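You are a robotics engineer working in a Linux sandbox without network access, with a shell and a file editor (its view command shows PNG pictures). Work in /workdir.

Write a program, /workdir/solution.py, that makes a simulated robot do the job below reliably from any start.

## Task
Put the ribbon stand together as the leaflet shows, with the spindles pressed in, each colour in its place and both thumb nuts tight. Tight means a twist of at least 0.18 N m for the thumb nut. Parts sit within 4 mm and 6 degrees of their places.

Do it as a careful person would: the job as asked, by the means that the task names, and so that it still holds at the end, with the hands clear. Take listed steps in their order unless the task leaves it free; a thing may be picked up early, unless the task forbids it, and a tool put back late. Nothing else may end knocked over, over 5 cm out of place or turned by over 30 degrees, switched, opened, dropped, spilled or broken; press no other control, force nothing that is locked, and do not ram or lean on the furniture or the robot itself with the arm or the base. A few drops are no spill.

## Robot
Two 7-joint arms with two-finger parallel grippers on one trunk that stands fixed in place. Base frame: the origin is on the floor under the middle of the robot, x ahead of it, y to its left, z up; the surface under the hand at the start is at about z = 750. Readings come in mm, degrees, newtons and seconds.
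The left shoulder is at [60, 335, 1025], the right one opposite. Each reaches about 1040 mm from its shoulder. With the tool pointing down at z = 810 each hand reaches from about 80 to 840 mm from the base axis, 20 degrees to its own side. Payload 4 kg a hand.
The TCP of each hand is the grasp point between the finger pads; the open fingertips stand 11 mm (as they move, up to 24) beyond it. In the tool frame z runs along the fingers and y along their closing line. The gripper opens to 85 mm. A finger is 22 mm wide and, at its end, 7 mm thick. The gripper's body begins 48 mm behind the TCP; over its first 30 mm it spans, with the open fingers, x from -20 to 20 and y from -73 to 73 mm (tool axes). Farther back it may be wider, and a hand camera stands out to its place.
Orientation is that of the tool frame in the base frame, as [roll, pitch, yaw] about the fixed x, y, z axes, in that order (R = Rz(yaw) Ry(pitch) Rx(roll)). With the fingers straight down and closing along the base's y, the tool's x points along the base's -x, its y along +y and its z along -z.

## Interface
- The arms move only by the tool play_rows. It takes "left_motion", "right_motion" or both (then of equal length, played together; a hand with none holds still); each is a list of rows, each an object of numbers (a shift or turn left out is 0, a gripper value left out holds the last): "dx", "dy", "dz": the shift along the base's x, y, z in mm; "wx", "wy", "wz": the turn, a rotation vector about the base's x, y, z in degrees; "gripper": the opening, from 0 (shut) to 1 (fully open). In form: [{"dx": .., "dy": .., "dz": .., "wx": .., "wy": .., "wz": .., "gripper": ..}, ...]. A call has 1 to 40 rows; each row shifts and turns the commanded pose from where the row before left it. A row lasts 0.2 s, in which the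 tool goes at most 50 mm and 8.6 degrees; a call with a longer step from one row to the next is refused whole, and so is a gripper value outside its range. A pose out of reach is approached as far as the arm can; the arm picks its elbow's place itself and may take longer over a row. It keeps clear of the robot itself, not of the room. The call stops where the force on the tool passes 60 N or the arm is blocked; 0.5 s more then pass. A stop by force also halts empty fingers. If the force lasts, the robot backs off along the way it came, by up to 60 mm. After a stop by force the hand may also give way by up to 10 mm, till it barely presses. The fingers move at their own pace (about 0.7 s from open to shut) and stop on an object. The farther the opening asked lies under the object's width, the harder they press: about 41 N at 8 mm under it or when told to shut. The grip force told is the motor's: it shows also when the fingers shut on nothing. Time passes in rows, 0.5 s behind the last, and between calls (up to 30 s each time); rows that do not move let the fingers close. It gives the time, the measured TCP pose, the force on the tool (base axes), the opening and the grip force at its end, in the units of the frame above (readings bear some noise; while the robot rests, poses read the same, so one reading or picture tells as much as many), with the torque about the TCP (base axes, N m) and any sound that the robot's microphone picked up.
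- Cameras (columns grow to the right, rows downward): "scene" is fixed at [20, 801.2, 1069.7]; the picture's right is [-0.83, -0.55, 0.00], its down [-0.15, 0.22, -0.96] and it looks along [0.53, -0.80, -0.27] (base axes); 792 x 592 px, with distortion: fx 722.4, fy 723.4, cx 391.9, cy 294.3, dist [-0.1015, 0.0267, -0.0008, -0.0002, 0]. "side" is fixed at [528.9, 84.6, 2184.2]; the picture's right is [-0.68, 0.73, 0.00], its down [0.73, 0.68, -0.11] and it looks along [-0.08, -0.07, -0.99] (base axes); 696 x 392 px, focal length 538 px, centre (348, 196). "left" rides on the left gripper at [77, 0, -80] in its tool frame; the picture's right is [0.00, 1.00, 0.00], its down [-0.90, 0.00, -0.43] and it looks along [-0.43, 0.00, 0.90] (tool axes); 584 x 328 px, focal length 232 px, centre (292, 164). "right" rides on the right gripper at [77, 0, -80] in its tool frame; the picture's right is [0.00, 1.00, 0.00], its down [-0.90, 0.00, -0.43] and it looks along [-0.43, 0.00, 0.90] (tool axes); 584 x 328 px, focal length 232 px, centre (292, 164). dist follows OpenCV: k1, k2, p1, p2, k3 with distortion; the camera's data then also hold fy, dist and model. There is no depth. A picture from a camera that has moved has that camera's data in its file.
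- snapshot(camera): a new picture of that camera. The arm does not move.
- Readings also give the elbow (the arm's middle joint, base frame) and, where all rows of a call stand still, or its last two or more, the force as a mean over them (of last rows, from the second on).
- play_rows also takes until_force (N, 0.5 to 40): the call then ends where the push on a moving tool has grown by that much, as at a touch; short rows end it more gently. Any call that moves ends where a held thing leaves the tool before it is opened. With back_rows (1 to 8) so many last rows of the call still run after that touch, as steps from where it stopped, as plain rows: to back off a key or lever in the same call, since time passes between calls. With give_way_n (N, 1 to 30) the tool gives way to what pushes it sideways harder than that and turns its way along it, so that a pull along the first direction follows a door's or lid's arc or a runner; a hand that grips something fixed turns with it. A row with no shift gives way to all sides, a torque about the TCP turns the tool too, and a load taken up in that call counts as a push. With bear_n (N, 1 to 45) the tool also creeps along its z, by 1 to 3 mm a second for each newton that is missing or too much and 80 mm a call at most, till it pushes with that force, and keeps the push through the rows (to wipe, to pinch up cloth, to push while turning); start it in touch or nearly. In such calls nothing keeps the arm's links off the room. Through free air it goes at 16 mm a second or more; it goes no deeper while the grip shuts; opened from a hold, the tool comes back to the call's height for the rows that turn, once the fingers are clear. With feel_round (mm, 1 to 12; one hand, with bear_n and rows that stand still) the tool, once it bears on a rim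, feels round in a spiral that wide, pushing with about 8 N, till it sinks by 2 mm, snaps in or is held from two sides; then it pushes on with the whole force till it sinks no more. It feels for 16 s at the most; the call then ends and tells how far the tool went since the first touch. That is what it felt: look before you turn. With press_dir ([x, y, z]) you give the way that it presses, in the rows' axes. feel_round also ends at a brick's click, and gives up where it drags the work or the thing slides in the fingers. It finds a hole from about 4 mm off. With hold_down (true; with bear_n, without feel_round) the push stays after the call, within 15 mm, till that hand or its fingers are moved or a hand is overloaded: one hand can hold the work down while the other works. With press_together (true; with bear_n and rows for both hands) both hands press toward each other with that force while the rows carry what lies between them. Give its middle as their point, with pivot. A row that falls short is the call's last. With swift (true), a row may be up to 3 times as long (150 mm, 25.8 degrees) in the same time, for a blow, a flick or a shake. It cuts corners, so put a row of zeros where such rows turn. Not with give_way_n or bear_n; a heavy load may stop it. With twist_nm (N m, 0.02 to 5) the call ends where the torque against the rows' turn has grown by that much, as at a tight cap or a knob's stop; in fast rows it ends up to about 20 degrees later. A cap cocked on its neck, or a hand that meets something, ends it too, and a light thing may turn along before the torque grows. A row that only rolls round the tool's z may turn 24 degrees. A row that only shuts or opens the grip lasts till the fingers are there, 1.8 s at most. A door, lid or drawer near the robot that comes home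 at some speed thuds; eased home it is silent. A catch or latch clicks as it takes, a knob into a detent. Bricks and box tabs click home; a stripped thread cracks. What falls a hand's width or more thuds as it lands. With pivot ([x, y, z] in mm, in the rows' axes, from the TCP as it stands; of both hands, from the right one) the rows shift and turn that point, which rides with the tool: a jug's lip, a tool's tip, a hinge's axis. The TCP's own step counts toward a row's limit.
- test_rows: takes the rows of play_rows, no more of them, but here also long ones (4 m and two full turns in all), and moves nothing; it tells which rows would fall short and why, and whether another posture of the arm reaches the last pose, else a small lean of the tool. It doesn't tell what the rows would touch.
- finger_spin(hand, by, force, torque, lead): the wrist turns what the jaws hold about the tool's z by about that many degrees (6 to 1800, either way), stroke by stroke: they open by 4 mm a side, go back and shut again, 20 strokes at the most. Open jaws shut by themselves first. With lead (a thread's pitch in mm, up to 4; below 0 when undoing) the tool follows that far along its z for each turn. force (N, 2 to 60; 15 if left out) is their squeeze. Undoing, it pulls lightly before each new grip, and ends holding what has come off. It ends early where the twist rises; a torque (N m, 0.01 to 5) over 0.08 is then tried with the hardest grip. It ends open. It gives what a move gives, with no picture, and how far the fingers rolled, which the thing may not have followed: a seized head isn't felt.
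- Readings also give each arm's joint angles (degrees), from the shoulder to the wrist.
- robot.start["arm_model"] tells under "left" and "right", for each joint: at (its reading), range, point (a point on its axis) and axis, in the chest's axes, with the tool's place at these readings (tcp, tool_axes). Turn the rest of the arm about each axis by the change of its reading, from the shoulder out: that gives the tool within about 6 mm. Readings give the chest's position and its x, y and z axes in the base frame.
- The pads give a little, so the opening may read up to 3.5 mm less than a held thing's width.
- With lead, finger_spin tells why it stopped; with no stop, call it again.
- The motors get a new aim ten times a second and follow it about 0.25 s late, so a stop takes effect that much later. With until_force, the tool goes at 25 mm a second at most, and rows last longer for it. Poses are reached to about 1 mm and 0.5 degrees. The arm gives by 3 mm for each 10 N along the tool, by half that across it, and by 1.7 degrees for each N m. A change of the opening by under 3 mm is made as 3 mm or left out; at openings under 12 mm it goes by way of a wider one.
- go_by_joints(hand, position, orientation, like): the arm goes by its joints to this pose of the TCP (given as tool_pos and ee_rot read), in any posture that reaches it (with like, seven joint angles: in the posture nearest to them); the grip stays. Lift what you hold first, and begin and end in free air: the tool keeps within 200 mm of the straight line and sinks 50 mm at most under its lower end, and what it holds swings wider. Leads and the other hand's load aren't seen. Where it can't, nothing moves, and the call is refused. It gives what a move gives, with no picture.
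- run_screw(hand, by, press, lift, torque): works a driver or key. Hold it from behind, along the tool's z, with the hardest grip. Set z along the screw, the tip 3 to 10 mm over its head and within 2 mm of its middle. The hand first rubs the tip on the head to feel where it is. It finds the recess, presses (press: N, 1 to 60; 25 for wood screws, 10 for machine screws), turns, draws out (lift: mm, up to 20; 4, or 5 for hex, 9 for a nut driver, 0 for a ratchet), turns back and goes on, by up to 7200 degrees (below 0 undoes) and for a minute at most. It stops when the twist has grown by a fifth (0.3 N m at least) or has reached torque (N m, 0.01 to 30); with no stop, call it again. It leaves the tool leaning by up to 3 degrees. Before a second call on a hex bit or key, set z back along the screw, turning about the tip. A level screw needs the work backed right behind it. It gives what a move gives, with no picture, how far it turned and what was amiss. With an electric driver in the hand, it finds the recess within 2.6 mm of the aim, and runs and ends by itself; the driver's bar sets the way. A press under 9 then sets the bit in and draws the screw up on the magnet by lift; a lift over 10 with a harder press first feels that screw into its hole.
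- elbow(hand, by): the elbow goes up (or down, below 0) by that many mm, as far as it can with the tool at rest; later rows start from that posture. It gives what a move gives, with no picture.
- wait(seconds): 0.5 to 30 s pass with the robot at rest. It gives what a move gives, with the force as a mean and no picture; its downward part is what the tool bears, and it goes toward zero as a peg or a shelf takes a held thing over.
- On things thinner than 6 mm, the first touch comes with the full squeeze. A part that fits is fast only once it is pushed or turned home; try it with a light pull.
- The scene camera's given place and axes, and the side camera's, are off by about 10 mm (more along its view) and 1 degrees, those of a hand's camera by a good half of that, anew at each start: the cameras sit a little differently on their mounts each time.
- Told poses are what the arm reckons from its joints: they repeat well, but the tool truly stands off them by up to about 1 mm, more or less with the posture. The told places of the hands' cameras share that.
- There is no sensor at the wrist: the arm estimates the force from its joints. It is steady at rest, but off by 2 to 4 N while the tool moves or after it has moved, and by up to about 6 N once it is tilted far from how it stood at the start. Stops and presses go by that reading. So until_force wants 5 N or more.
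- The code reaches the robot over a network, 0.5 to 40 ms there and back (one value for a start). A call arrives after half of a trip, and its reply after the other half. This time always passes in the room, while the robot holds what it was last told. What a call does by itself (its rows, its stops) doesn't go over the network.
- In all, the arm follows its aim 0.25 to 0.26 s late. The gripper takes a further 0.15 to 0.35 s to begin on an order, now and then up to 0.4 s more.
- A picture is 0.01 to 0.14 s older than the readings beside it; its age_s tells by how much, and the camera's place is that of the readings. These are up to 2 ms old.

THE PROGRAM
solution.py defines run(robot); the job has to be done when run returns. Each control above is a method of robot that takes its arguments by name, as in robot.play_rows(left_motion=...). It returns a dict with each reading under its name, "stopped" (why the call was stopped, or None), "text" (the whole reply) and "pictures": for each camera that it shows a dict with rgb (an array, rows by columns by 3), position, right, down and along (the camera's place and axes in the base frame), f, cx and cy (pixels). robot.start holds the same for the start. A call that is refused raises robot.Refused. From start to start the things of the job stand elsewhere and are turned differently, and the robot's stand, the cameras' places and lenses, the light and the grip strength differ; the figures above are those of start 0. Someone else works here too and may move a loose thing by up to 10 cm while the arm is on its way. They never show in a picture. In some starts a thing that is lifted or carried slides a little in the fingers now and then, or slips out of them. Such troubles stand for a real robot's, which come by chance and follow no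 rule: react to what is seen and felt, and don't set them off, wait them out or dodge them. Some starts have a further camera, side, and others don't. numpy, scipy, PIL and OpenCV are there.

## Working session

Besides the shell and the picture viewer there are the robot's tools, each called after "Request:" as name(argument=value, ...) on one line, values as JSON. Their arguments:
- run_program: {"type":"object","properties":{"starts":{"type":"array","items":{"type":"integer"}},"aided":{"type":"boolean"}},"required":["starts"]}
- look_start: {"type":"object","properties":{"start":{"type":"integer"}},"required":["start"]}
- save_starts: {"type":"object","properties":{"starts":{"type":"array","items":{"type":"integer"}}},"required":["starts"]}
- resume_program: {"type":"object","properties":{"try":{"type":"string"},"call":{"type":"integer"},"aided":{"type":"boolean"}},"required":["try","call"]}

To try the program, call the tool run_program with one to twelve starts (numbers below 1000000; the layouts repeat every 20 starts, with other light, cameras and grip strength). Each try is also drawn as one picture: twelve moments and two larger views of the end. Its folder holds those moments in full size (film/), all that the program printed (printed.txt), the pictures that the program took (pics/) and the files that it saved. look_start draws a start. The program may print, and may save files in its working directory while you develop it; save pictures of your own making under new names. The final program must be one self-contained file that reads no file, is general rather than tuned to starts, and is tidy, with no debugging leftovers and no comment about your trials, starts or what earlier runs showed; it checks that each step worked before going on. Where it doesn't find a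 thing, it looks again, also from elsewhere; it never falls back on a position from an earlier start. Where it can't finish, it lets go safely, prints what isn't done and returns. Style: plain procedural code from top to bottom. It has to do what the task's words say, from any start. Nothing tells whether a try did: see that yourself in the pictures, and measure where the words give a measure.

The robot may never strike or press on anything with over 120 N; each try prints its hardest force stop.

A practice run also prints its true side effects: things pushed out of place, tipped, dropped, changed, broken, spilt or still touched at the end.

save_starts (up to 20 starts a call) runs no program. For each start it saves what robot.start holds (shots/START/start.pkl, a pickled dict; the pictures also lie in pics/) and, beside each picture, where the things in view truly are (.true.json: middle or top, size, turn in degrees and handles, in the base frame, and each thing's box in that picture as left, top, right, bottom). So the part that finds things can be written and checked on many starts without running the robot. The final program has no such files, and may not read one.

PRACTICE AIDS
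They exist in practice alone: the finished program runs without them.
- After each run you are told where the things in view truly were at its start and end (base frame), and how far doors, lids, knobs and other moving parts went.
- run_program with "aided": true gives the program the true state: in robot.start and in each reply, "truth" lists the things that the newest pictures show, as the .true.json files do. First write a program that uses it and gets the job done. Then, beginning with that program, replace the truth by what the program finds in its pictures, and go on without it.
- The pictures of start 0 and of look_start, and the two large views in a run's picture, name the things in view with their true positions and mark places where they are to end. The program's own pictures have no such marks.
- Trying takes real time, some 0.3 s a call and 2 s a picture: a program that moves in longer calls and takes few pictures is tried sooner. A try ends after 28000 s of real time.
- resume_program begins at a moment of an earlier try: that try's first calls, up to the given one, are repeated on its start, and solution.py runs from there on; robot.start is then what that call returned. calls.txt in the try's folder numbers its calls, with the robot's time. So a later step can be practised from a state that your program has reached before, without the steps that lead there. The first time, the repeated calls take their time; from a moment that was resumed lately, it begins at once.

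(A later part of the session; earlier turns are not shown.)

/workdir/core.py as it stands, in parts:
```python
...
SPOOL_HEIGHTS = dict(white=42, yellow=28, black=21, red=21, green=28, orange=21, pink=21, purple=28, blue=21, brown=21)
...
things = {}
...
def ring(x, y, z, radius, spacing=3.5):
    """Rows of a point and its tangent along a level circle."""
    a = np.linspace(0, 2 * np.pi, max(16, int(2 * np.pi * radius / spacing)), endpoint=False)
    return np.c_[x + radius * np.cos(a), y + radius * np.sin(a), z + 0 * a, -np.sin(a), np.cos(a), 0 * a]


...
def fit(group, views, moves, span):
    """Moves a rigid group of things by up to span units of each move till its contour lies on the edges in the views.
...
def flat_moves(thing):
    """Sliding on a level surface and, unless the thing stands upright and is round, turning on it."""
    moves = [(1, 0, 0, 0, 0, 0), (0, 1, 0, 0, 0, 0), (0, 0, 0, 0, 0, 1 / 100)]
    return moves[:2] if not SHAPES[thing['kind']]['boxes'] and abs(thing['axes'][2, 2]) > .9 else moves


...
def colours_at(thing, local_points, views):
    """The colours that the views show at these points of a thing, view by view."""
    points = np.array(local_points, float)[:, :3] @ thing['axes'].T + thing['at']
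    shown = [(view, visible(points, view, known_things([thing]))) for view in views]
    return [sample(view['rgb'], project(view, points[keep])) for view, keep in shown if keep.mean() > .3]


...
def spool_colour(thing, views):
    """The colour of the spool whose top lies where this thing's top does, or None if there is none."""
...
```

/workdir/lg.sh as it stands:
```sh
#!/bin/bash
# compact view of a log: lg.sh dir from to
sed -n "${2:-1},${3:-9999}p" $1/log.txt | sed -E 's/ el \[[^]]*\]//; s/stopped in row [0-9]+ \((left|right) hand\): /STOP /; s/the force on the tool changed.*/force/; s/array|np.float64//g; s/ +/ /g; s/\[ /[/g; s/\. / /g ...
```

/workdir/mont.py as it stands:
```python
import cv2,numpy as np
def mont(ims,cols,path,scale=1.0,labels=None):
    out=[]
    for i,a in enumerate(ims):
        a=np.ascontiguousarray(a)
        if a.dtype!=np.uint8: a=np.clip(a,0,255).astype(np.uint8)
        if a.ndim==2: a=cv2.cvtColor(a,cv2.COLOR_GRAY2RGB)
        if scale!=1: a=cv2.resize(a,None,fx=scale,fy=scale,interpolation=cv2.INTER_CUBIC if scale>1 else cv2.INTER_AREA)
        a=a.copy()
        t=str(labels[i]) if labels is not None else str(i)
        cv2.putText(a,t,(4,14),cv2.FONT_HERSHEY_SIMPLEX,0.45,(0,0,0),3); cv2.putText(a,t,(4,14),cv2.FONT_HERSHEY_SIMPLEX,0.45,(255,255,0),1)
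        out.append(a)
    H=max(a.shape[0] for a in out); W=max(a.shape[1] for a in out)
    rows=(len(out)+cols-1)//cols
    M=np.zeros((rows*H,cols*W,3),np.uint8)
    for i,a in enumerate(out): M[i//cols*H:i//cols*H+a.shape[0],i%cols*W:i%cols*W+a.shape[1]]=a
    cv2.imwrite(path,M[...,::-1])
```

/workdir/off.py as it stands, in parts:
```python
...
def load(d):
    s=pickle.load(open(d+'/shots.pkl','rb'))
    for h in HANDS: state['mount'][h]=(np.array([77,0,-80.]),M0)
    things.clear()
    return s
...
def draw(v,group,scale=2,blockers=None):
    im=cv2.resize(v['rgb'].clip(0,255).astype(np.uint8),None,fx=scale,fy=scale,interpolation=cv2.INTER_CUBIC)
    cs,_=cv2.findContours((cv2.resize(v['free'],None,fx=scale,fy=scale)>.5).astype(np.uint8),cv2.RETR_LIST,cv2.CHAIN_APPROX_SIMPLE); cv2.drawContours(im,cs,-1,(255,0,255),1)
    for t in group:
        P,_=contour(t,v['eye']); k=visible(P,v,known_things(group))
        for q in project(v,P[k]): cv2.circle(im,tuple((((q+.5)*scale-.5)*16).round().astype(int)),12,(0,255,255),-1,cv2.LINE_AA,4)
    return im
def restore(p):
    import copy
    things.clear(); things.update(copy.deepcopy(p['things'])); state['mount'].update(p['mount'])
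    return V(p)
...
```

View /workdir/runs/014_start40/film.png

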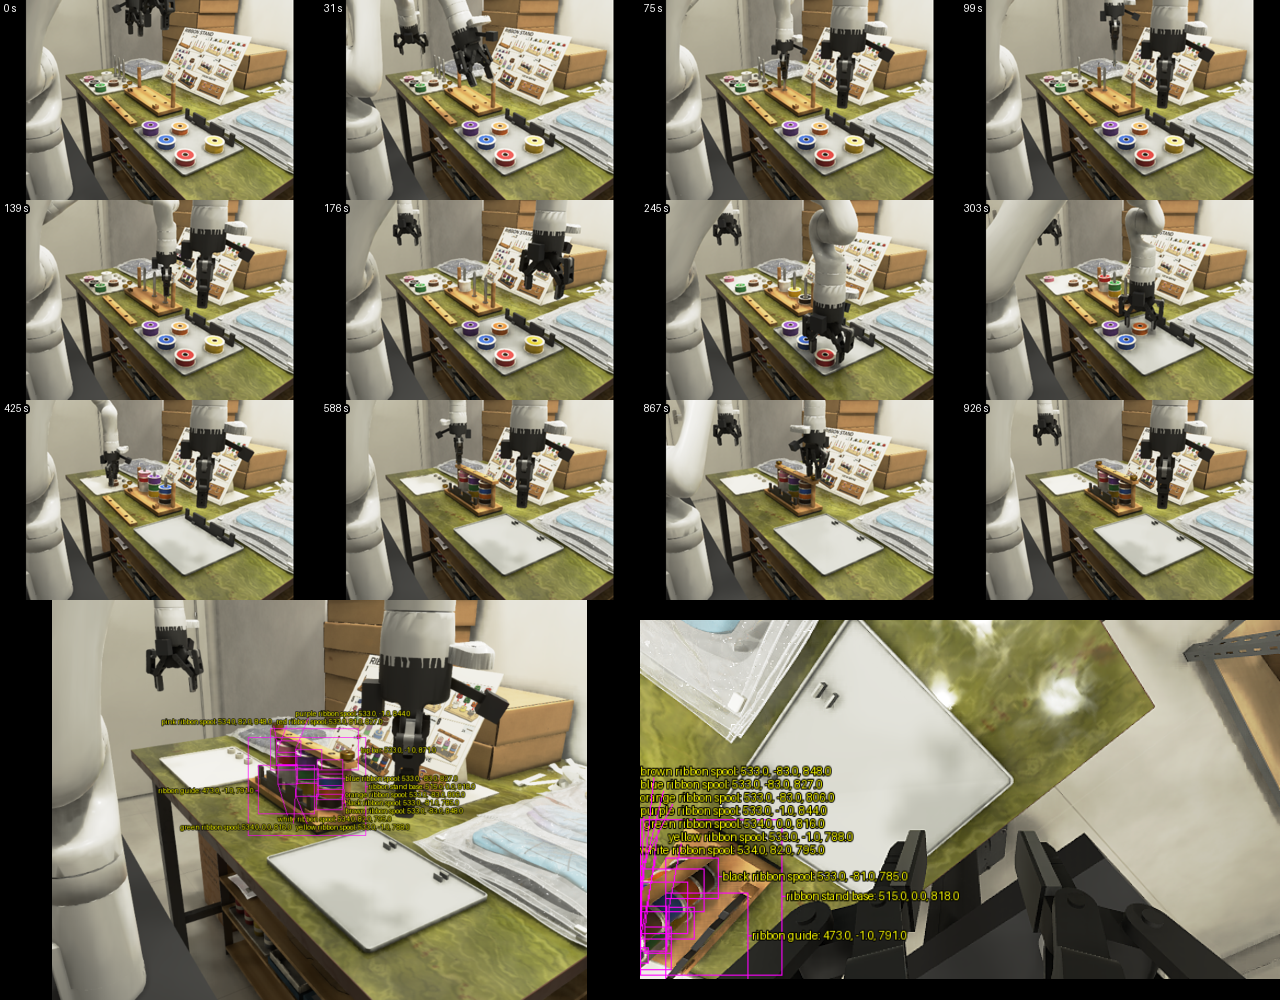

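```bash
cd /workdir && cat > t25.py <<'E'
from off import *
ims=[]
for d,name in (('runs/014_start41','white'),('runs/014_start52','red'),('runs/014_start44','orange')):
    s=load(d); i=[i for i,p in enumerate(s) if p['tag']=='take'][-1]
    v=restore(s[i]); t=things[name]; tr=dict(t); t['state']='lost'
    q=fit([tr],[v],flat_moves(tr),4); print(d,i,q,tr['at']-t['at'],spool_colour(tr,[v]))
    h=SPOOL_HEIGHTS[name]
    for r in (25,15,3): print(r,[np.percentile(c,[30,50],axis=0).round().tolist() for c in colours_at(tr,ring(0,0,h,r),[v])])
    ims.append(draw(v,[tr],2)[100:,250:920])
mont(ims,3,'v/m.png')
E
python3 t25.py
```

```text
runs/014_start41 60 (0.7873080865325464, 66) [ 0.25 -0.27  0.  ] None
25 [[[158.0, 141.0, 119.0], [176.0, 156.0, 131.0]]]
15 [[[139.0, 130.0, 121.0], [175.0, 162.0, 149.0]]]
3 [[[16.0, 9.0, 4.0], [21.0, 13.0, 6.0]]]
runs/014_start52 72 (0.922150119908013, 120) [-0.41 -0.08  0.  ] None
25 [[[202.0, 199.0, 173.0], [209.0, 206.0, 181.0]]]
15 [[[123.0, 32.0, 32.0], [135.0, 40.0, 39.0]]]
3 [[[9.0, 7.0, 5.0], [19.0, 13.0, 7.0]]]
runs/014_start44 80 (0.8618473333942359, 120) [ 0.15 -0.44  0.  ] None
25 [[[156.0, 155.0, 142.0], [163.0, 165.0, 152.0]]]
15 [[[123.0, 61.0, 21.0], [132.0, 66.0, 26.0]]]
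3 [[[11.0, 7.0, 5.0], [16.0, 11.0, 6.0]]]
```

View /workdir/v/m.png

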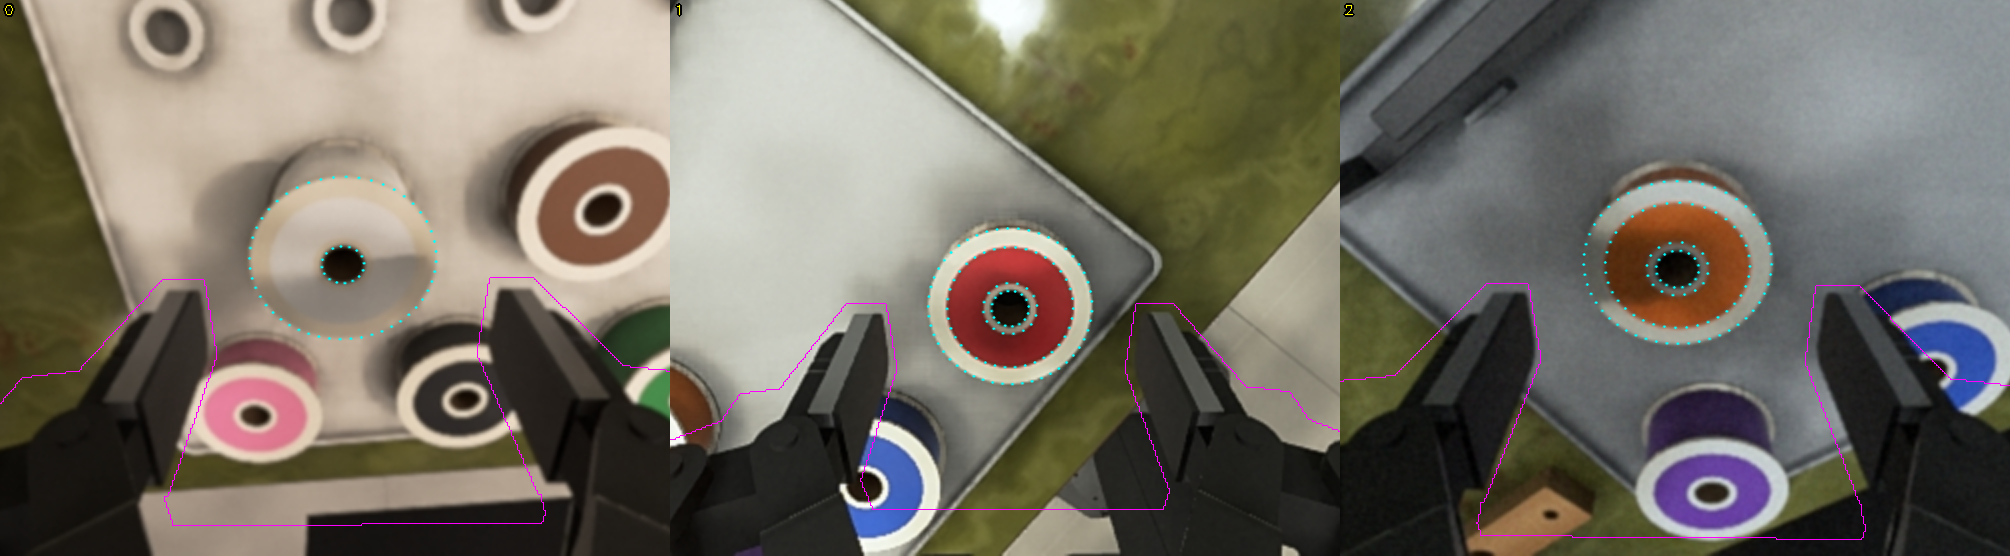

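```bash
cd /workdir && n=$(grep -n "PLAN guide" runs/014_start40/log.txt | head -1 | cut -d: -f1); W=150 ./lg.sh runs/014_start40 $n | grep -v " look "
```

```text
 439.3 PLAN guide {'hand': 'right', 'offset': -41, 'lean': 0, 'take': ([538.1, -356.2, 807.2, 90.1, 0 , 0 ]), 'leave': ([473.7, -40.8, 824.8, 90.3, 0 
 443.2 move l [400 430 944 45 0 0.] err [-0.3 -0.3 -0.3 -0.2 0.1 -0.1] F [2.0, -1.2, 1.0] o 85.3 
 447.6 move r [544.1 -314.2 934 90.1 0 0 ] err [0.1 0.1 -0.6 -0.1 0.1 -0.1] F [0.4, -0.7, -0.6] o 43.9 
 447.6 spot guide True [538 -314.7 754 ] q0.62 q0.62 n195 vs truth [-0 0.3 0 ] tilt 0
 449.9 move r [538 -355.7 836 90.1 0 0 ] err [-0.1 -0.3 -0.3 -0.1 -0.2 0.1] F [2.1, 0.4, 0.2] o 24.1 
 449.9 spot guide True [538.1 -316.5 754 ] q0.65 q0.65 n158 vs truth [0.1 -1.5 0 ] tilt 0
 450.9 move r [538.2 -357.5 830 90.1 0 0 ] err [-0.5 -0.1 -0.8 -0.1 -0.2 0.1] F [2.0, -0.3, 1.6] o 24.1 
 452.6 move r [538.2 -357.5 807.2 90.1 0 0 ] err [-0.5 0.2 -0.3 -0.1 -0.2 0.1] F [3.0, -1.1, 1.3] o 24.1 8 
 454.0 fingers r 0 -> 7.9 Tz -0.1 
 455.3 move r [538.2 -357.5 829.2 90.1 0 0 ] err [0.4 0.2 0.3 -0 -0 -0.1] F [1.5, -0.2, -2.1] o 7.9 
 455.3 TAKE guide held
 457.0 move r [538.3 -357.4 952 90.1 0 -0 ] err [-0.2 -0.1 0.3 -0 -0 -0.1] F [1.6, 0.3, -0.9] o 7.9 
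 459.7 move r [473.6 -40.6 953.3 90.3 -0 -0.1] err [-0 -0.3 -0.5 0.2 0.3 -0.2] F [1.3, -1.1, 0.1] o 7.9 
 459.7 inhand guide True shift [-0.9 -0.1 3.6] tilt 0.2 q0.83 n78 vs truth [0.4 -1.7 -3.8] tilt 0
 459.7 stand True [514.8 -0.4 749.4] 0.36 q0.69 n504 vs truth [-0.2 -0.4 -0.1] tilt 0
 462.3 move r [473 -40.8 852 90.2 0.3 -0.1] err [0.1 0.3 0.4 0.3 0 -0.3] F [2.3, -1.2, 0.0] o 7.9 
 462.3 inhand guide True shift [0.1 0.2 -0.8] tilt 1.2 q0.62 n84 vs truth [0.1 -1.6 -3.4] tilt 0
 462.3 stand True [514.6 0.1 749.2] 0.2 q0.50 n280 vs truth [-0.4 0.1 -0.3] tilt 0
 463.9 move r [472.5 -39.2 843.7 90.1 -0.8 -0.1] err [-0.1 0.3 0.1 -0.1 0.1 0.3] F [2.3, -0.6, 0.2] o 7.9 
 465.3 move r [472.5 -39.2 829.1 90.1 -0.8 -0.1] err [0.8 -1.8 1 0 0.2 0.1] F [0.7, -4.4, 4.1] o 7.9 7 
 466.8 fingers r 16 -> 15.8 Tz -0.07 
 468.5 move r [472.8 -39.9 929 90.1 -0.7 -0.1] err [-0.2 0.5 -0.3 0 -0.2 0.2] F [1.1, -0.1, -0.6] o 15.8 
 468.5 PLACE guide placed 
 469.8 move r [478.7 1.4 944 90.1 -0.8 0 ] err [0.3 0.6 0.1 0.1 -0.3 0.1] F [0.9, -1.7, -1.6] o 85.3 
 469.8 stand True [515.5 -0.2 749.6] 0.05 q0.62 n889 vs truth [0.5 -0.2 0.1] tilt 0
 469.8 SEATED guide True q0.65 n189 vs truth [0.5 0.7 -0.9] tilt 0
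 469.8 PLAN bar {'hand': 'right', 'offset': 0, 'lean': 0, 'take': ([362.8, -10.1, 777.6, 87.8, 0 , 0 ]), 'leave': ([533.5, -0.2, 892.2, 90.1, 0 , 0 ])
 471.6 move r [369.3 -3.8 934 87.8 0 0 ] err [-0.2 -0.4 -0.4 -0 -0.2 0.1] F [3.5, 0.4, -0.3] o 64.4 
 471.6 spot bar True [362.4 -9.8 750 ] q0.85 q0.85 n203 vs truth [0.4 0.2 0 ] tilt 0
 474.0 move r [362.4 -9.8 804 88.1 0 0 ] err [-0.6 -0.3 0.4 -0.3 0.3 -0.1] F [1.1, -0.1, 2.0] o 44.3 
 474.0 spot bar True [362.6 -9.1 750 ] q0.89 q0.89 n169 vs truth [0.6 0.9 0 ] tilt 0
 474.9 move r [362.6 -9.1 798 88.1 0 0 ] err [0.5 -0.1 -0.3 0.2 0.2 -0.1] F [0.9, -0.3, 1.3] o 44.3 
 476.7 move r [362.6 -9.1 777.6 88.1 0 0 ] err [-0.3 0 -0 0.2 0.2 -0.1] F [2.2, -0.2, 1.2] o 44.3 8 
 478.3 fingers r 0 -> 28.1 Tz 0.0 
 479.6 move r [362.6 -9.1 799.6 88.1 0 0 ] err [-0 0 -0.1 -0.2 -0 0 ] F [0.4, -0.1, -3.0] o 28.1 
 479.6 TAKE bar held
 481.5 move r [362.6 -9.1 927 88 0 0 ] err [-0.3 0.2 -0.2 -0.1 -0 0 ] F [1.3, -0.5, -0.2] o 28.1 
 484.0 move r [533.5 0 926.4 90.1 0 0 ] err [0.2 -0.1 -0.4 -0.2 -0.3 0 ] F [0.5, -0.9, -0.3] o 28.1 
 484.0 inhand bar True shift [0.1 0.1 -0 ] tilt 0.7 q0.85 n77 vs truth [-0.2 0.7 -0.8] tilt 0
 484.0 stand True [515 -0.7 750.3] -0.25 q0.65 n275 vs truth [-0 -0.7 0.8] tilt 0
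 485.3 move r [532.9 -0.8 927.1 89.7 0.4 0 ] err [0 -0.2 -0.7 0.1 -0 -0 ] F [1.9, -0.5, -0.6] o 28.1 
 485.3 inhand bar True shift [-0.1 0 -0 ] tilt 0.0 q0.78 n68 vs truth [0 -0.1 -1.4] tilt 0
 485.3 stand True [514.9 -0.1 750.1] -0.24 q0.63 n269 vs truth [-0.1 -0.1 0.6] tilt 0
 486.8 move r [532.7 -0.1 918.9 89.7 0.4 0 ] err [-0.3 -0.2 0 0.1 0 -0 ] F [1.2, -0.7, -0.4] o 28.1 
 488.8 move r [532.7 -0.1 892.4 89.7 0.4 0 ] err [-0.1 -0.2 0 0.1 -0.2 -0 ] F [1.5, -1.0, -0.1] o 28.1 7 
 489.9 fingers r 36 -> 36.7 Tz -0.06 
 491.0 move r [532.7 -0.2 929 89.7 0.3 0 ] err [0.1 0 0.6 0.2 0 -0 ] F [1.8, -0.7, -2.0] o 36.4 
 491.0 PLACE bar placed 
 492.6 move r [538.3 -30.7 944 89.8 0.3 0 ] err [0.1 0.2 0 0 0 0 ] F [1.5, -0.3, 0.0] o 85.3 
 492.6 stand True [514.7 -0.5 749.1] 0.03 q0.65 n581 vs truth [-0.3 -0.5 -0.4] tilt 0
 492.6 SEATED bar True q0.80 n156 vs truth [0.7 0.5 -0.9] tilt 0
 492.6 PLAN nut 1 {'hand': 'left', 'offset': 0, 'lean': 0, 'take': ([535.8, 241.3, 783.1, -11.1, 0 , 0 ]), 'leave': ([532.7, 131.5, 911.1, -15.3, 0 , 
 497.4 move r [400 -430 944 -45 0 0.] err [0.6 0.3 0 -0.4 0.1 0.1] F [1.7, 0.5, -0.2] o 85.3 
 500.0 move l [542.3 236.7 934 -11.1 0 0 ] err [0.6 -0.4 -0.2 0 -0.2 0.1] F [0.7, 0.3, -1.2] o 61.9 
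 500.0 spot nut 1 True [535.2 241.7 754 ] q0.74 q0.74 n39 
 502.3 move l [535.2 241.7 810.3 -11.1 0 0 ] err [0 0.5 0 0 -0.3 -0 ] F [0.5, -0.7, 0.7] o 42.1 
 502.3 spot nut 1 True [534.4 241 754 ] q0.68 q0.68 n39 
 503.3 move l [534.4 241 804.3 -11.1 0 0 ] err [0.1 0.4 0.2 0 -0.2 -0 ] F [0.9, 0.6, 0.2] o 42.1 
 505.0 move l [534.4 241 783.1 -11.1 0 0 ] err [-0.3 0.1 0.1 0 0.2 -0.2] F [-0.2, -0.1, 1.2] o 42.1 8 
 506.6 fingers l 0 -> 25.6 Tz 0.12 
 507.9 move l [534.4 241 805.1 -11.1 0 0 ] err [-0.3 0.5 0.5 0 -0.1 0.1] F [0.7, -1.6, -2.0] o 25.6 
 507.9 TAKE nut 1 held
 509.7 move l [534.3 241.2 928.2 -11.1 -0 0 ] err [-0.5 -0.1 -0.1 0 -0.1 0.1] F [1.9, 0.4, -1.4] o 25.6 
 511.9 move l [532.5 131.6 927.6 -15.3 0.2 -0.1] err [0.3 -0 -0.8 -0.3 0.2 0.2] F [1.0, -0.1, -0.8] o 25.6 
 511.9 inhand nut 1 True shift [-0.6 -0.3 -0 ] tilt 1.0 q0.69 n29 
 511.9 stand True [516.5 1 751.5] 0.28 q0.60 n488 vs truth [1.5 1 2 ] tilt 0
 513.1 move l [533.6 132.9 930 -15.3 1.3 -0.1] err [0.7 0.3 0 -0.3 -0 0 ] F [0.4, -0.3, -0.7] o 25.6 
 513.1 inhand nut 1 True shift [-0.1 -0 -0 ] tilt 0.2 q0.71 n29 
 513.1 stand True [516.5 1.4 751.5] 0.32 q0.63 n499 vs truth [1.5 1.4 2 ] tilt 0
 514.6 move l [533.6 133.3 922 -15.3 1.5 -0.1] err [-0.1 0.2 -0.3 0.2 0.3 -0.2] F [0.5, 0.4, -1.0] o 25.6 
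 515.8 move l [533.6 133.3 913.5 -15.3 1.5 -0.1] err [-0.3 -0.1 1.6 0.2 0.3 -0.2] F [-0.1, 0.0, 2.5] o 25.2 7 
 516.9 fingers l 34 -> 34.6 Tz 0.03 
 517.8 move l [533.5 133.2 929 -15.2 1.6 -0.2] err [-0.1 -0.2 -0.4 0.1 -0.3 0.1] F [1.3, 0.4, -0.4] o 34.6 
 517.8 PLACE nut 1 placed 
 519.4 move l [500.7 139.5 944 -15.2 1.5 0 ] err [-0.2 0.3 -0.1 0.1 0.3 0.2] F [0.3, 0.1, -0.6] o 85.0 
 519.4 stand True [516.4 1.1 751 ] 0.21 q0.62 n624 vs truth [1.4 1.1 1.5] tilt 0
 519.4 SEATED nut 1 True q0.66 n39 
 521.0 move l [533.9 133.2 948 -23.1 0 0 ] err [-0.4 0.5 -0.5 -0.2 -0.1 -0.2] F [0.6, -0.8, 0.6] o 42.1 
 521.0 stand True [516.6 1.3 751.6] 0.14 q0.62 n593 vs truth [1.6 1.3 2.1] tilt 0
 522.2 move l [534.2 133.4 928.7 -23.1 0 0 ] err [-0.1 -0.1 -0.2 -0.2 -0.1 -0.2] F [0.6, -0.7, 0.0] o 42.1 
 523.5 move l [534.2 133.4 913.7 -23.1 0 0 ] err [0.3 0 0.1 -0.1 -0 0.3] F [-0.9, 0.3, 0.4] o 42.1 8 
 703.9 spin True [532.3 132.4 908.1 -160.5 -0.3 0.5] fingers rolled: 502.0 strokes: 5 stopped: the twist at the wrist rose to the torque asked for
 705.1 fingers l 42 -> 42.8 Tz -0.08 
 706.2 move l [532.3 132.4 939 -160.5 -0.3 0.5] err [-0.1 -0.3 0.4 0 0 0.1] F [-0.2, -1.2, 0.9] o 42.5 
 706.2 TIGHT nut 1 True
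 706.2 PLAN nut 2 {'hand': 'left', 'offset': 0, 'lean': 0, 'take': ([495.5, 206.3, 783.1, -0.5, 0 , 0 ]), 'leave': ([534.9, -130.6, 913.7, -12.4, 0 , 
 711.5 move l [502.8 203 934 -0.5 0 0 ] err [-0.2 0.5 0.6 -0 0.1 -0.1] F [1.4, 0.3, -0.8] o 62.3 
 711.5 spot nut 2 True [495.1 206.5 754 ] q0.79 q0.79 n39 
 713.8 move l [495.1 206.5 810.3 -0.5 0 0 ] err [-0.3 0.7 0.7 -0 0.1 -0.1] F [2.3, 0.3, 0.9] o 42.8 
 713.8 spot nut 2 True [494.6 205.8 754 ] q0.75 q0.75 n39 
 714.8 move l [494.6 205.8 804.3 -0.5 0 0 ] err [-0 0.2 0.2 -0 -0 -0.1] F [1.2, -0.7, -0.1] o 42.5 
 716.5 move l [494.6 205.8 783.1 -0.5 0 0 ] err [-0 0.6 -0.6 -0 0.1 -0.1] F [0.3, -2.3, 1.5] o 42.5 8 
 718.1 fingers l 0 -> 25.9 Tz 0.07 
 719.4 move l [494.6 205.8 805.1 -0.5 0 0 ] err [-0.1 0.3 0 -0 0.1 -0.1] F [0.7, 0.7, -0.5] o 25.9 
 719.4 TAKE nut 2 held
 721.2 move l [494.6 205.9 927.8 -0.5 0 -0 ] err [0.4 -0.1 0.4 -0 -0.1 0.1] F [0.4, -0.8, -0.8] o 25.9 
 723.9 move l [535 -130.6 929.4 -12.4 0.1 -0.1] err [-0.2 -0.5 -0.2 0.3 0.1 0.2] F [-0.4, 1.0, -1.5] o 25.9 
 723.9 inhand nut 2 True shift [-0.7 -0.3 -0 ] tilt 1.3 q0.00 n0 
 723.9 stand True [515.6 -0.4 752.4] 0.07 q0.59 n541 vs truth [0.6 -0.4 2.9] tilt 0
 725.1 move l [533.8 -132.7 930.2 -12.4 1.5 -0.1] err [-0.7 -0.4 1 -0.2 0.1 0.2] F [-0.5, -0.4, -1.5] o 25.9 
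 725.1 inhand nut 2 True shift [-0.1 0 -0 ] tilt 0.3 q0.77 n29 
 725.1 stand True [515.4 0.2 751.9] 0.07 q0.55 n584 vs truth [0.4 0.2 2.4] tilt 0
 726.8 move l [533.5 -132.1 921.7 -12.4 1.8 -0.1] err [0.6 0.2 -0.3 -0.1 -0.2 0.2] F [0.9, -0.2, 0.6] o 25.9 
 727.9 move l [533.5 -132.1 913.2 -12.4 1.8 -0.1] err [0.3 0.3 2 -0.1 -0.2 0.2] F [-0.8, 0.7, 4.1] o 25.9 7 
 729.5 fingers l 34 -> 33.8 Tz -0.08 
 730.4 move l [533.6 -132 929 -12.5 1.7 -0 ] err [0.9 -0 -1 -0 0.3 -0.1] F [0.7, -1.2, -0.6] o 33.8 
 730.4 PLACE nut 2 placed 
 732.0 move l [499.9 -127.3 944 -12.5 1.8 0 ] err [-0.3 0.1 -0.5 -0 0.1 -0 ] F [0.7, 0.5, -1.0] o 85.3 
 732.0 stand True [515.6 0.8 751.3] 0.17 q0.59 n736 vs truth [0.6 0.8 1.8] tilt 0
 732.0 SEATED nut 2 True q0.67 n39 
 736.3 move l [400 430 944 45 0 0.] err [-0.5 -0.7 -0.7 -0.1 -0 -0.3] F [1.3, -1.4, 1.8] o 85.3 
 739.0 move r [534 -131.2 948.4 23.3 0 0 ] err [0.5 0.1 -0.3 -0.3 -0.2 -0.1] F [2.4, -1.7, 0.2] o 42.1 
 739.0 stand True [515.3 -0.4 748.6] -0.15 q0.61 n626 vs truth [0.3 -0.4 -0.9] tilt 0
 740.2 move r [533 -132.5 925.7 23.3 0 0 ] err [0.5 0.4 -0 -0.2 -0.2 -0.1] F [1.7, -1.0, 1.8] o 42.1 
 741.8 move r [533 -132.5 910.7 23.3 0 0 ] err [0.3 -0 0.2 0.1 -0 0.1] F [1.9, 0.5, 1.8] o 42.1 8 
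 921.0 spin True [532.9 -132.3 907.2 -108.9 -0.4 0.5] fingers rolled: 502.0 strokes: 5 stopped: the twist at the wrist rose to the torque asked for
 922.2 fingers r 42 -> 42.8 Tz -0.14 
 923.3 move r [532.9 -132.3 939 -108.9 -0.4 0.5] err [-0.6 -0.4 0.1 0 -0.1 0.1] F [2.3, 0.1, -0.9] o 42.5 
 923.3 TIGHT nut 2 True
 926.0 move r [400 -430 944 -45 0 0.] err [-0.2 -0.5 0.4 0.2 -0 0.1] F [2.9, 1.7, -0.5] o 42.5 
```

```bash
cd /workdir && n=$(grep -n "PLAN guide" runs/014_start51/log.txt | head -1 | cut -d: -f1); W=150 ./lg.sh runs/014_start51 $n | grep -v " look " | grep -E "PLAN|TAKE|PLACE|SEATED|TIGHT|stand|bear|inhand|SEARCH|STOP|reach" | cut -c1-150 | head -70
```

```text
 421.3 PLAN guide {'hand': 'right', 'offset': -41, 'lean': 8, 'take': ([637.4, -353.1, 807 , 89.8, 8 , 0 ]), 'leave': ([638.4, 53.2, 823.3, 2.8, 8 , 0
 436.4 TAKE guide held
 441.8 inhand guide True shift [-1.7 0 4.4] tilt 1.3 q0.65 n79 vs truth [-1.4 -0.9 -4.5] tilt 1
 441.8 stand True [677.8 12.9 750.2] -87.15 q0.66 n530 vs truth [-0.2 -0.1 0.7] tilt 0
 444.2 inhand guide True shift [1.5 -0 -1.6] tilt 2.7 q0.68 n92 vs truth [-1.2 -0.6 -2.2] tilt 1
 444.2 stand True [678.2 12.7 749.9] -87.21 q0.60 n313 vs truth [0.2 -0.3 0.4] tilt 0
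 449.9 PLACE guide placed 
 451.5 stand True [677.9 12.9 750.1] -87.12 q0.62 n808 vs truth [-0.1 -0.1 0.6] tilt 0
 451.5 SEATED guide True q0.56 n179 vs truth [-0.2 -1.2 -0.4] tilt 0
 451.5 PLAN bar {'hand': 'right', 'offset': 0, 'lean': 8, 'take': ([461.7, 2.1, 777.4, 89.2, 8 , 0 ]), 'leave': ([676.3, -5.2, 892.5, 2.9, 8 , 0 ]), '
 463.0 TAKE bar held
 468.0 inhand bar True shift [0 0.2 0 ] tilt 1.0 q0.78 n63 vs truth [0.1 -0.6 -0 ] tilt 0
 468.0 stand True [678.1 12.6 750 ] -87.09 q0.61 n278 vs truth [0.1 -0.4 0.5] tilt 0
 469.6 inhand bar True shift [0 0 -0.] tilt 0.3 q0.78 n63 vs truth [0.4 -0.5 -0.2] tilt 1
 469.6 stand True [678.4 12.9 750.7] -87.1 q0.62 n275 vs truth [0.4 -0.1 1.2] tilt 0
 475.2 PLACE bar placed 
 476.8 stand True [678.3 12.6 750.4] -87.05 q0.62 n620 vs truth [0.3 -0.4 0.9] tilt 0
 476.8 SEATED bar True q0.79 n158 vs truth [1.2 -0.4 0.4] tilt 0
 476.8 PLAN nut 1 {'hand': 'left', 'offset': 0, 'lean': 24, 'take': ([628.8, 243.1, 782.7, -25.4, 24 , 0 ]), 'leave': ([804.5, 4.4, 912.1, -23.9, 24 ,
 491.9 TAKE nut 1 held
 496.2 inhand nut 1 True shift [-0.1 -0 0 ] tilt 1.6 q0.78 n29 
 496.2 stand True [677.9 14.2 749.2] -87.29 q0.78 n154 vs truth [-0.1 1.2 -0.3] tilt 0
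 497.7 inhand nut 1 True shift [0.6 0 0.1] tilt 2.3 q0.00 n0 
 497.7 stand True [677.9 14.3 749.4] -87.38 q0.79 n147 vs truth [-0.1 1.3 -0.1] tilt 0
 502.6 PLACE nut 1 placed 
 503.9 stand True [678.5 13.7 750.4] -87.07 q0.70 n497 vs truth [0.5 0.7 0.9] tilt 0
 503.9 SEATED nut 1 True q0.66 n39 
 506.2 stand True [678.3 13.8 749.9] -87.11 q0.74 n217 vs truth [0.3 0.8 0.4] tilt 0
 854.3 TIGHT nut 1 False
 856.1 stand True [678.4 13.4 749.8] -86.99 q0.68 n544 vs truth [-0.6 -0.6 0.3] tilt 0
 856.1 SEATED nut 1 True q0.83 n39 
 859.3 stand True [679.1 13.9 749.7] -86.91 q0.72 n213 vs truth [0.1 -0.1 0.2] tilt 0
 866.2 move l [807.5 11.9 911.1 -63.9 34 0 ] err [-4.9 -6.8 6.7 43.7 0.4 -0.5] F [1.2, -1.4, 1.1] o 0.0 STOP the held thing left the tool; the command
 875.7 move l [807.5 11.9 910.9 -63.9 34 0 ] err [-2.9 -4.1 7 17.6 0.2 0.2] F [1.4, -1.5, 1.5] o 0.0 STOP the held thing left the tool; the commanded 
 884.2 move l [807.5 11.9 910.6 -63.9 34 0 ] err [-2.3 -1.6 6.8 19.3 0.7 0.2] F [1.4, -0.8, 1.8] o 0.0 STOP the held thing left the tool; the commande
 892.3 move l [807.5 11.9 910.4 -63.9 34 0 ] err [-3.4 -7.6 7.3 32.7 0.7 -0.3] F [0.9, -2.5, 0.6] o 0.0 STOP the held thing left the tool; the command
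 901.9 move l [807.5 11.9 910.2 -63.9 34 0 ] err [-2.1 -1.4 7.6 10.8 0.1 0.2] F [0.8, -1.3, 2.5] o 0.0 STOP the held thing left the tool; the commande
 910.6 move l [807.5 11.9 910 -63.9 34 0 ] err [-0.8 -1.1 7.6 9.1 0.1 0.1] F [0.9, -0.6, 1.9] o 0.0 STOP the held thing left the tool; the commanded p
 919.2 move l [807.5 11.9 909.7 -63.9 34 0 ] err [-1.9 -0.9 7.9 11.6 0.3 -0 ] F [1.9, -0.4, 1.5] o 0.0 STOP the held thing left the tool; the commande
 928.0 move l [807.5 11.9 909.5 -63.9 34 0 ] err [-2.3 -0.9 8.1 13.8 0.3 0.2] F [0.2, -0.9, 2.2] o 0.0 STOP the held thing left the tool; the commande
 954.6 move l [807.5 11.9 908.9 -63.9 34 0 ] err [-2.5 -1.3 8.7 10.8 0.4 0.6] F [2.2, -1.0, 1.9] o 0.0 STOP the held thing left the tool; the commande
 971.0 TIGHT nut 1 False
 972.3 stand True [680.6 14.8 749.6] -88.22 q0.73 n497 vs truth [-0.4 -0.2 0.1] tilt 0
 972.3 SEATED nut 1 True q0.81 n39 
 974.3 stand True [681 14.7 750 ] -88.16 q0.74 n208 vs truth [-0 -0.3 0.5] tilt 0
 981.4 move l [809.1 9.9 911.4 -63.9 34 0 ] err [-5 -8.3 6.2 40.9 0.5 0 ] F [0.2, -2.1, 2.6] o 0.0 STOP the held thing left the tool; the commanded po
 990.1 move l [809.1 9.9 911.2 -63.9 34 0 ] err [-4.1 -5 6.5 32.3 0.6 0.3] F [0.6, -1.5, 2.4] o 0.0 STOP the held thing left the tool; the commanded p
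 999.2 move l [809.1 9.9 910.9 -63.9 34 0 ] err [-3.1 -2.8 6.8 21.4 0.5 0.1] F [0.4, -1.5, 1.6] o 0.0 STOP the held thing left the tool; the commanded
 1008.1 move l [809.1 9.9 910.7 -63.9 34 0 ] err [-2.2 -3.8 7.2 15.6 0.5 0.2] F [1.5, 0.4, 1.0] o 0.0 STOP the held thing left the tool; the commanded
 1016.3 move l [809.1 9.9 910.5 -63.9 34 0 ] err [-1.4 -0.2 7.1 20.9 0.1 0.2] F [1.6, -1.4, 1.5] o 0.0 STOP the held thing left the tool; the commande
 1024.4 move l [809.1 9.9 910.3 -63.9 34 0 ] err [-5.6 -8.6 7.5 35.2 0.4 -0.3] F [0.8, -1.4, 1.7] o 0.0 STOP the held thing left the tool; the command
 1033.5 move l [809.1 9.9 910.1 -63.9 34 0 ] err [-1.7 0.2 7.6 9.3 -0.2 0.1] F [2.0, -1.7, 1.5] o 0.0 STOP the held thing left the tool; the commanded
 1042.2 move l [809.1 9.9 909.8 -63.9 34 0 ] err [-1.6 -1.8 7.7 10.5 0.4 -0.1] F [0.8, -0.9, 2.1] o 0.0 STOP the held thing left the tool; the command
 1051.1 move l [809.1 9.9 909.6 -63.9 34 0 ] err [-2.4 -2 7.9 9.5 0.3 0.1] F [0.7, -1.2, 1.0] o 0.0 STOP the held thing left the tool; the commanded p
 1059.9 move l [809.1 9.9 909.4 -63.9 34 0 ] err [-2 -0.9 8.2 10.2 0.2 0.3] F [0.8, -0.7, 0.9] o 0.0 STOP the held thing left the tool; the commanded 
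 1068.6 move l [809.1 9.9 909.2 -63.9 34 0 ] err [-1.6 -0.5 8.5 9.4 0.1 0.1] F [0.7, -0.2, 1.7] o 0.0 STOP the held thing left the tool; the commanded
 1077.2 move l [809.1 9.9 908.9 -63.9 34 0 ] err [-1.2 -0.9 8.7 8.8 0.3 0.1] F [0.0, -1.3, 1.3] o 0.0 STOP the held thing left the tool; the commanded
 1086.0 move l [809.1 9.9 908.7 -63.9 34 0 ] err [-1.5 -1.3 9 7.2 0 0 ] F [1.7, -1.7, 2.1] o 0.0 STOP the held thing left the tool; the commanded pose
 1094.6 move l [809.1 9.9 908.5 -63.9 34 0 ] err [-0.9 1.4 9.1 12.8 0.3 0.1] F [1.0, -1.7, 0.5] o 0.0 STOP the held thing left the tool; the commanded
 1103.5 move l [809.1 9.9 908.3 -63.9 34 0 ] err [-0.2 -0.4 9.5 1.9 0.4 0.1] F [1.2, -1.9, 0.9] o 0.0 STOP the held thing left the tool; the commanded
 1112.2 move l [809.1 9.9 908.1 -63.9 34 0 ] err [-0.4 -1.3 9.5 1.7 0.3 0.3] F [1.3, -0.7, 0.5] o 0.0 STOP the held thing left the tool; the commanded
 1121.1 move l [809.1 9.9 907.8 -63.9 34 0 ] err [-1.3 -3.4 9.8 8.3 0.4 0.3] F [0.7, -1.0, 1.4] o 0.0 STOP the held thing left the tool; the commanded
 1130.1 move l [809.1 9.9 907.6 -63.9 34 0 ] err [-1 0.2 9.9 2.1 0.2 0.1] F [0.7, -0.1, 1.7] o 0.0 STOP the held thing left the tool; the commanded po
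 1139.0 move l [809.1 9.9 907.4 -63.9 34 0 ] err [-3.7 -0.8 10.2 7.4 -0.2 -0.2] F [2.1, -1.6, 0.9] o 0.0 STOP the held thing left the tool; the comman
 1147.8 move l [809.1 9.9 907.2 -63.9 34 0 ] err [-3.6 0.4 9.7 6 -0.5 -0.2] F [1.4, -1.2, 0.7] o 0.0 STOP the held thing left the tool; the commanded 
 1156.9 move l [809.1 9.9 906.9 -63.9 34 0 ] err [-2.9 1.9 9.3 2.7 0.1 0.2] F [1.6, -0.2, 1.9] o 0.0 STOP the held thing left the tool; the commanded 
 1165.1 move l [809.1 9.9 906.7 -63.9 34 0 ] err [-6.6 -6.7 10.9 32.1 0.3 -0.2] F [-0.4, -1.3, 1.6] o 0.0 STOP the held thing left the tool; the comma
 1174.7 move l [809.1 9.9 906.5 -63.9 34 0 ] err [-1.8 0.8 10 1.1 -0.2 0 ] F [1.1, -1.4, 0.7] o 0.0 STOP the held thing left the tool; the commanded p
 1182.8 move l [809.1 9.9 906.3 -63.9 34 0 ] err [-8.1 -5.7 9.6 32.6 0.1 -0.3] F [-1.7, -0.6, 2.8] o 0.0 STOP the held thing left the tool; the comman
 1191.7 move l [809.1 9.9 906.1 -63.9 34 0 ] err [-5.8 -3.4 9.7 25.4 -0.1 0.2] F [-1.8, -0.8, 2.7] o 0.0 STOP the held thing left the tool; the comman
```

```bash
cd /workdir && W=150 ./lg.sh runs/014_start51 | awk '$1>=506 && $1<=545 || $1>=690 && $1<=760' | cut -c1-140; W=150 ./lg.sh runs/014_start51 | awk '$1>=506 && $1<=855' | grep "fingers l 36" -B1 | grep -v "^--" | paste - - | awk '{print $1,$0}' | sed -E 's/move l.*err/err/; s/STOP.*fingers/STOP fingers/' | cut -c1-130 | awk 'NR%2==0'
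```

```text
 506.2 move l [801.7 -0.3 946.7 16.1 34 0 ] err [0.4 -0.5 0.1 0.4 -0.1 -0.2] F [-0.6, -1.3, 1.5] o 42.0 
 506.2 look 78 l tighten
 506.2 stand True [678.3 13.8 749.9] -87.11 q0.74 n217 vs truth [0.3 0.8 0.4] tilt 0
 507.3 move l [801.5 -0.3 926.2 16.1 34 0 ] err [0 -0.2 0.2 0.4 -0.1 -0.2] F [1.1, -1.8, 1.1] o 42.0 
 508.8 move l [801.5 -0.3 911.2 16.1 34 0 ] err [0 -0.4 -0.5 -0.1 -0.1 -0.2] F [0.3, -1.1, 2.1] o 42.0 8 
 509.5 move l [801.5 -0.3 911.2 16.1 34 0 ] err [0 -0.4 -0.3 -0.1 -0.1 -0.2] F [0.3, -1.1, 2.0] o 42.0 
 511.3 fingers l 0 -> 25.2 Tz -0.02 
 514.2 move l [806.7 11.4 911.2 -63.9 34 0 ] err [-0.2 -0.2 -0.2 -0 0.3 0 ] F [2.9, -3.4, 0.7] o 25.2 
 515.3 fingers l 36 -> 36.5 Tz -0.05 
 518.2 move l [801.5 -0.3 911 16.1 34 0 ] err [0.2 0.7 0.8 0.2 -0.2 -0.1] F [-0.6, -1.1, 1.5] o 36.5 
 519.3 fingers l 0 -> 26.0 Tz 0.02 
 522.2 move l [806.7 11.4 911 -63.9 34 0 ] err [-0.2 -0.7 0.3 -0.1 0.3 0.4] F [4.0, -3.6, 1.0] o 26.0 
 523.4 fingers l 36 -> 36.0 Tz -0.08 
 526.2 move l [801.5 -0.3 910.8 16.1 34 0 ] err [0.4 -0.1 0.6 -0.1 -0.3 0.2] F [0.1, -0.6, 1.1] o 36.0 
 527.5 fingers l 0 -> 26.0 Tz 0.05 
 530.5 move l [806.7 11.4 910.8 -63.9 34 0 ] err [0.1 -0.6 -0.6 -0.2 0.2 0 ] F [3.6, -3.8, 0.4] o 26.0 
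 531.6 fingers l 36 -> 36.0 Tz -0.17 
 534.6 move l [801.5 -0.3 910.5 16.1 34 0 ] err [0 0.1 0.6 -0 -0.1 -0.1] F [0.0, -1.4, 1.3] o 36.0 
 535.7 fingers l 0 -> 25.2 Tz -0.05 
 538.6 move l [806.7 11.4 910.5 -63.9 34 0 ] err [-0.2 0 0.1 0.1 0.1 -0 ] F [2.6, -4.2, 0.6] o 25.2 
 539.7 fingers l 36 -> 36.5 Tz -0.17 
 542.8 move l [801.5 -0.3 910.3 16.1 34 0 ] err [0.2 0.5 0.3 -0 -0.1 0.2] F [-0.1, -1.0, 0.9] o 36.5 
 543.9 fingers l 0 -> 26.0 Tz 0.02 
 690.3 move l [801.5 -0.3 906.3 16.1 34 0 ] err [0.3 -0.1 0.1 -0.1 0 0.2] F [-0.7, -2.0, 0.3] o 36.5 
 691.4 fingers l 0 -> 26.0 Tz 0.09 
 694.3 move l [806.7 11.4 906.3 -63.9 34 0 ] err [0.2 0.3 -0 -0.2 0 -0.2] F [4.4, -1.7, 0.5] o 26.0 
 695.4 fingers l 36 -> 36.0 Tz -0.24 
 698.4 move l [801.5 -0.3 906.1 16.1 34 0 ] err [0 0.4 1.1 0.2 0.2 0 ] F [0.7, -1.2, 2.7] o 36.0 
 699.7 fingers l 0 -> 25.5 Tz 0.11 
 702.6 move l [806.7 11.4 906.1 -63.9 34 0 ] err [-0.1 0.9 0 -0.2 -0.2 -0 ] F [0.1, 1.8, 0.7] o 25.5 
 703.9 fingers l 36 -> 35.5 Tz -0.16 
 706.8 move l [801.5 -0.3 905.9 16.1 34 0 ] err [-0.4 -0.2 1.2 -0 0.1 0 ] F [-0.6, -1.3, 1.5] o 35.5 
 708.1 fingers l 0 -> 25.5 Tz 0.07 
 711.0 move l [806.7 11.4 905.9 -63.9 34 0 ] err [-0.2 0.3 -0.9 0.2 0 0 ] F [-1.3, 2.3, 0.3] o 25.2 
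 712.5 fingers l 36 -> 36.5 Tz -0.14 
 715.4 move l [801.5 -0.3 905.6 16.1 34 0 ] err [-0.4 -0.7 0.2 0.2 0.1 -0.4] F [0.2, -1.7, 1.0] o 36.5 
 716.8 fingers l 0 -> 26.0 Tz 0.19 
 719.6 move l [806.7 11.4 905.6 -63.9 34 0 ] err [0.1 0.3 -1 -0 -0.1 0.2] F [0.8, 0.5, 0.8] o 26.0 
 720.8 fingers l 36 -> 36.0 Tz -0.16 
 723.6 move l [801.5 -0.3 905.4 16.1 34 0 ] err [0.8 -0.6 0.2 0.2 -0.2 -0.2] F [-0.2, -0.7, 1.1] o 36.0 
 725.0 fingers l 0 -> 25.5 Tz 0.08 
 727.9 move l [806.7 11.4 905.4 -63.9 34 0 ] err [-0.2 0.2 -0.4 -0.2 0 0.4] F [1.4, 1.9, 1.1] o 25.2 
 729.0 fingers l 36 -> 36.5 Tz -0.14 
 732.0 move l [801.5 -0.3 905.2 16.1 34 0 ] err [-0.2 -0.9 -0.1 0.3 0.1 -0.2] F [0.6, -1.3, 1.2] o 36.5 
 733.3 fingers l 0 -> 25.5 Tz 0.09 
 736.2 move l [806.7 11.4 905.2 -63.9 34 0 ] err [-0.1 0.6 -0.1 0.1 -0.1 -0 ] F [0.1, 1.5, 0.9] o 25.2 
 737.3 fingers l 36 -> 36.5 Tz -0.09 
 740.2 move l [801.5 -0.3 905.2 16.1 34 0 ] err [0 0 0.3 -0.1 0 0 ] F [-0.6, -1.0, 1.2] o 36.5 
 741.3 fingers l 0 -> 25.5 Tz 0.04 
 744.3 move l [806.7 11.4 905.2 -63.9 34 0 ] err [0.1 0.1 -0 -0.1 0.3 0 ] F [1.9, 0.5, 2.2] o 25.2 
 745.4 fingers l 36 -> 36.5 Tz -0.28 
 748.3 move l [801.5 -0.3 905.2 16.1 34 0 ] err [-0.2 -1.3 0.2 0.2 0 -0 ] F [0.6, -0.5, 1.3] o 36.5 
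 749.8 fingers l 0 -> 25.5 Tz 0.06 
 752.8 move l [806.7 11.4 905.2 -63.9 34 0 ] err [-0.1 0.5 -0.6 -0 -0.2 0.1] F [1.3, -0.2, 0.4] o 25.2 
 754.1 fingers l 36 -> 36.5 Tz -0.08 
 757.2 move l [801.5 -0.3 905.2 16.1 34 0 ] err [0.5 -0.7 0.2 -0.2 -0.1 0.1] F [-0.5, -1.2, 2.5] o 36.5 
 758.3 fingers l 0 -> 25.5 Tz -0.05 
522.2  522.2 err [-0.2 -0.7 0.3 -0.1 0.3 0.4] F [4.0, -3.6, 1.0] o 26.0 	 523.4 fingers l 36 -> 36.0 Tz -0.08 
538.6  538.6 err [-0.2 0 0.1 0.1 0.1 -0 ] F [2.6, -4.2, 0.6] o 25.2 	 539.7 fingers l 36 -> 36.5 Tz -0.17 
555.0  555.0 err [-0.1 0 -0.3 0.1 0 -0.2] F [1.4, -0.5, 1.3] o 26.0 	 556.1 fingers l 36 -> 36.0 Tz -0.12 
571.5  571.5 err [0.3 -0.5 -0.3 -0.2 0.2 0.1] F [4.5, -4.2, 1.8] o 26.0 	 572.7 fingers l 36 -> 36.0 Tz -0.06 
587.9  587.9 err [-0.2 0 -0.1 -0 -0.2 0.1] F [3.5, -1.5, 1.5] o 25.2 	 589.0 fingers l 36 -> 36.5 Tz -0.15 
604.4  604.4 err [-0.1 -0.1 0.4 -0 0.2 0.2] F [2.8, 0.4, 3.0] o 25.5 	 605.5 fingers l 36 -> 36.0 Tz -0.15 
620.9  620.9 err [-0.3 0.5 -0.2 0.1 -0.3 -0.1] F [1.4, 0.2, 1.9] o 26.0 	 622.0 fingers l 36 -> 36.0 Tz -0.18 
637.3  637.3 err [-0.7 0.8 -0.5 0.1 -0.1 0 ] F [0.0, 0.9, 1.0] o 25.2 	 638.4 fingers l 36 -> 36.5 Tz -0.1 
653.5  653.5 err [-0.3 0.6 -0.3 -0.2 -0.2 0.2] F [2.8, -0.4, 0.6] o 25.5 	 654.6 fingers l 36 -> 35.5 Tz -0.18 
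669.5  669.5 err [0 0.2 -0.2 -0.3 -0.1 0.2] F [3.2, 0.0, -0.9] o 26.0 	 670.6 fingers l 36 -> 36.0 Tz -0.16 
686.1  686.1 err [-0.1 0 -0.1 -0.1 -0.1 0.4] F [2.6, 0.8, 2.1] o 25.2 	 687.2 fingers l 36 -> 36.5 Tz -0.12 
702.6  702.6 err [-0.1 0.9 0 -0.2 -0.2 -0 ] F [0.1, 1.8, 0.7] o 25.5 	 703.9 fingers l 36 -> 35.5 Tz -0.16 
719.6  719.6 err [0.1 0.3 -1 -0 -0.1 0.2] F [0.8, 0.5, 0.8] o 26.0 	 720.8 fingers l 36 -> 36.0 Tz -0.16 
736.2  736.2 err [-0.1 0.6 -0.1 0.1 -0.1 -0 ] F [0.1, 1.5, 0.9] o 25.2 	 737.3 fingers l 36 -> 36.5 Tz -0.09 
752.8  752.8 err [-0.1 0.5 -0.6 -0 -0.2 0.1] F [1.3, -0.2, 0.4] o 25.2 	 754.1 fingers l 36 -> 36.5 Tz -0.08 
769.4  769.4 err [-0.1 0.7 0.2 -0 0.2 0.1] F [2.6, 0.1, 1.2] o 25.5 	 770.3 fingers l 36 -> 36.5 Tz -0.07 
785.5  785.5 err [0.2 0.3 -0.2 -0.1 0.2 0.1] F [2.1, 1.3, 2.2] o 25.5 	 786.6 fingers l 36 -> 35.5 Tz -0.17 
801.9  801.9 err [-0.3 0.8 -0.2 -0.1 -0.1 0.3] F [-0.3, 0.7, 0.6] o 25.5 	 803.0 fingers l 36 -> 35.5 Tz -0.06 
818.4  818.4 err [0.2 0.3 -0 -0 -0.3 0.1] F [2.1, 1.4, 1.4] o 25.5 	 819.3 fingers l 36 -> 36.0 Tz -0.24 
834.7  834.7 err [0 0.3 -0.2 0.1 0 0 ] F [2.7, 0.5, 1.2] o 25.5 	 835.8 fingers l 36 -> 35.5 Tz -0.07 
851.0  851.0 err [0.3 0.4 -0.5 0.2 0 -0.2] F [3.4, 1.2, 1.5] o 25.5 	 852.1 fingers l 36 -> 36.0 Tz -0.2 
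```

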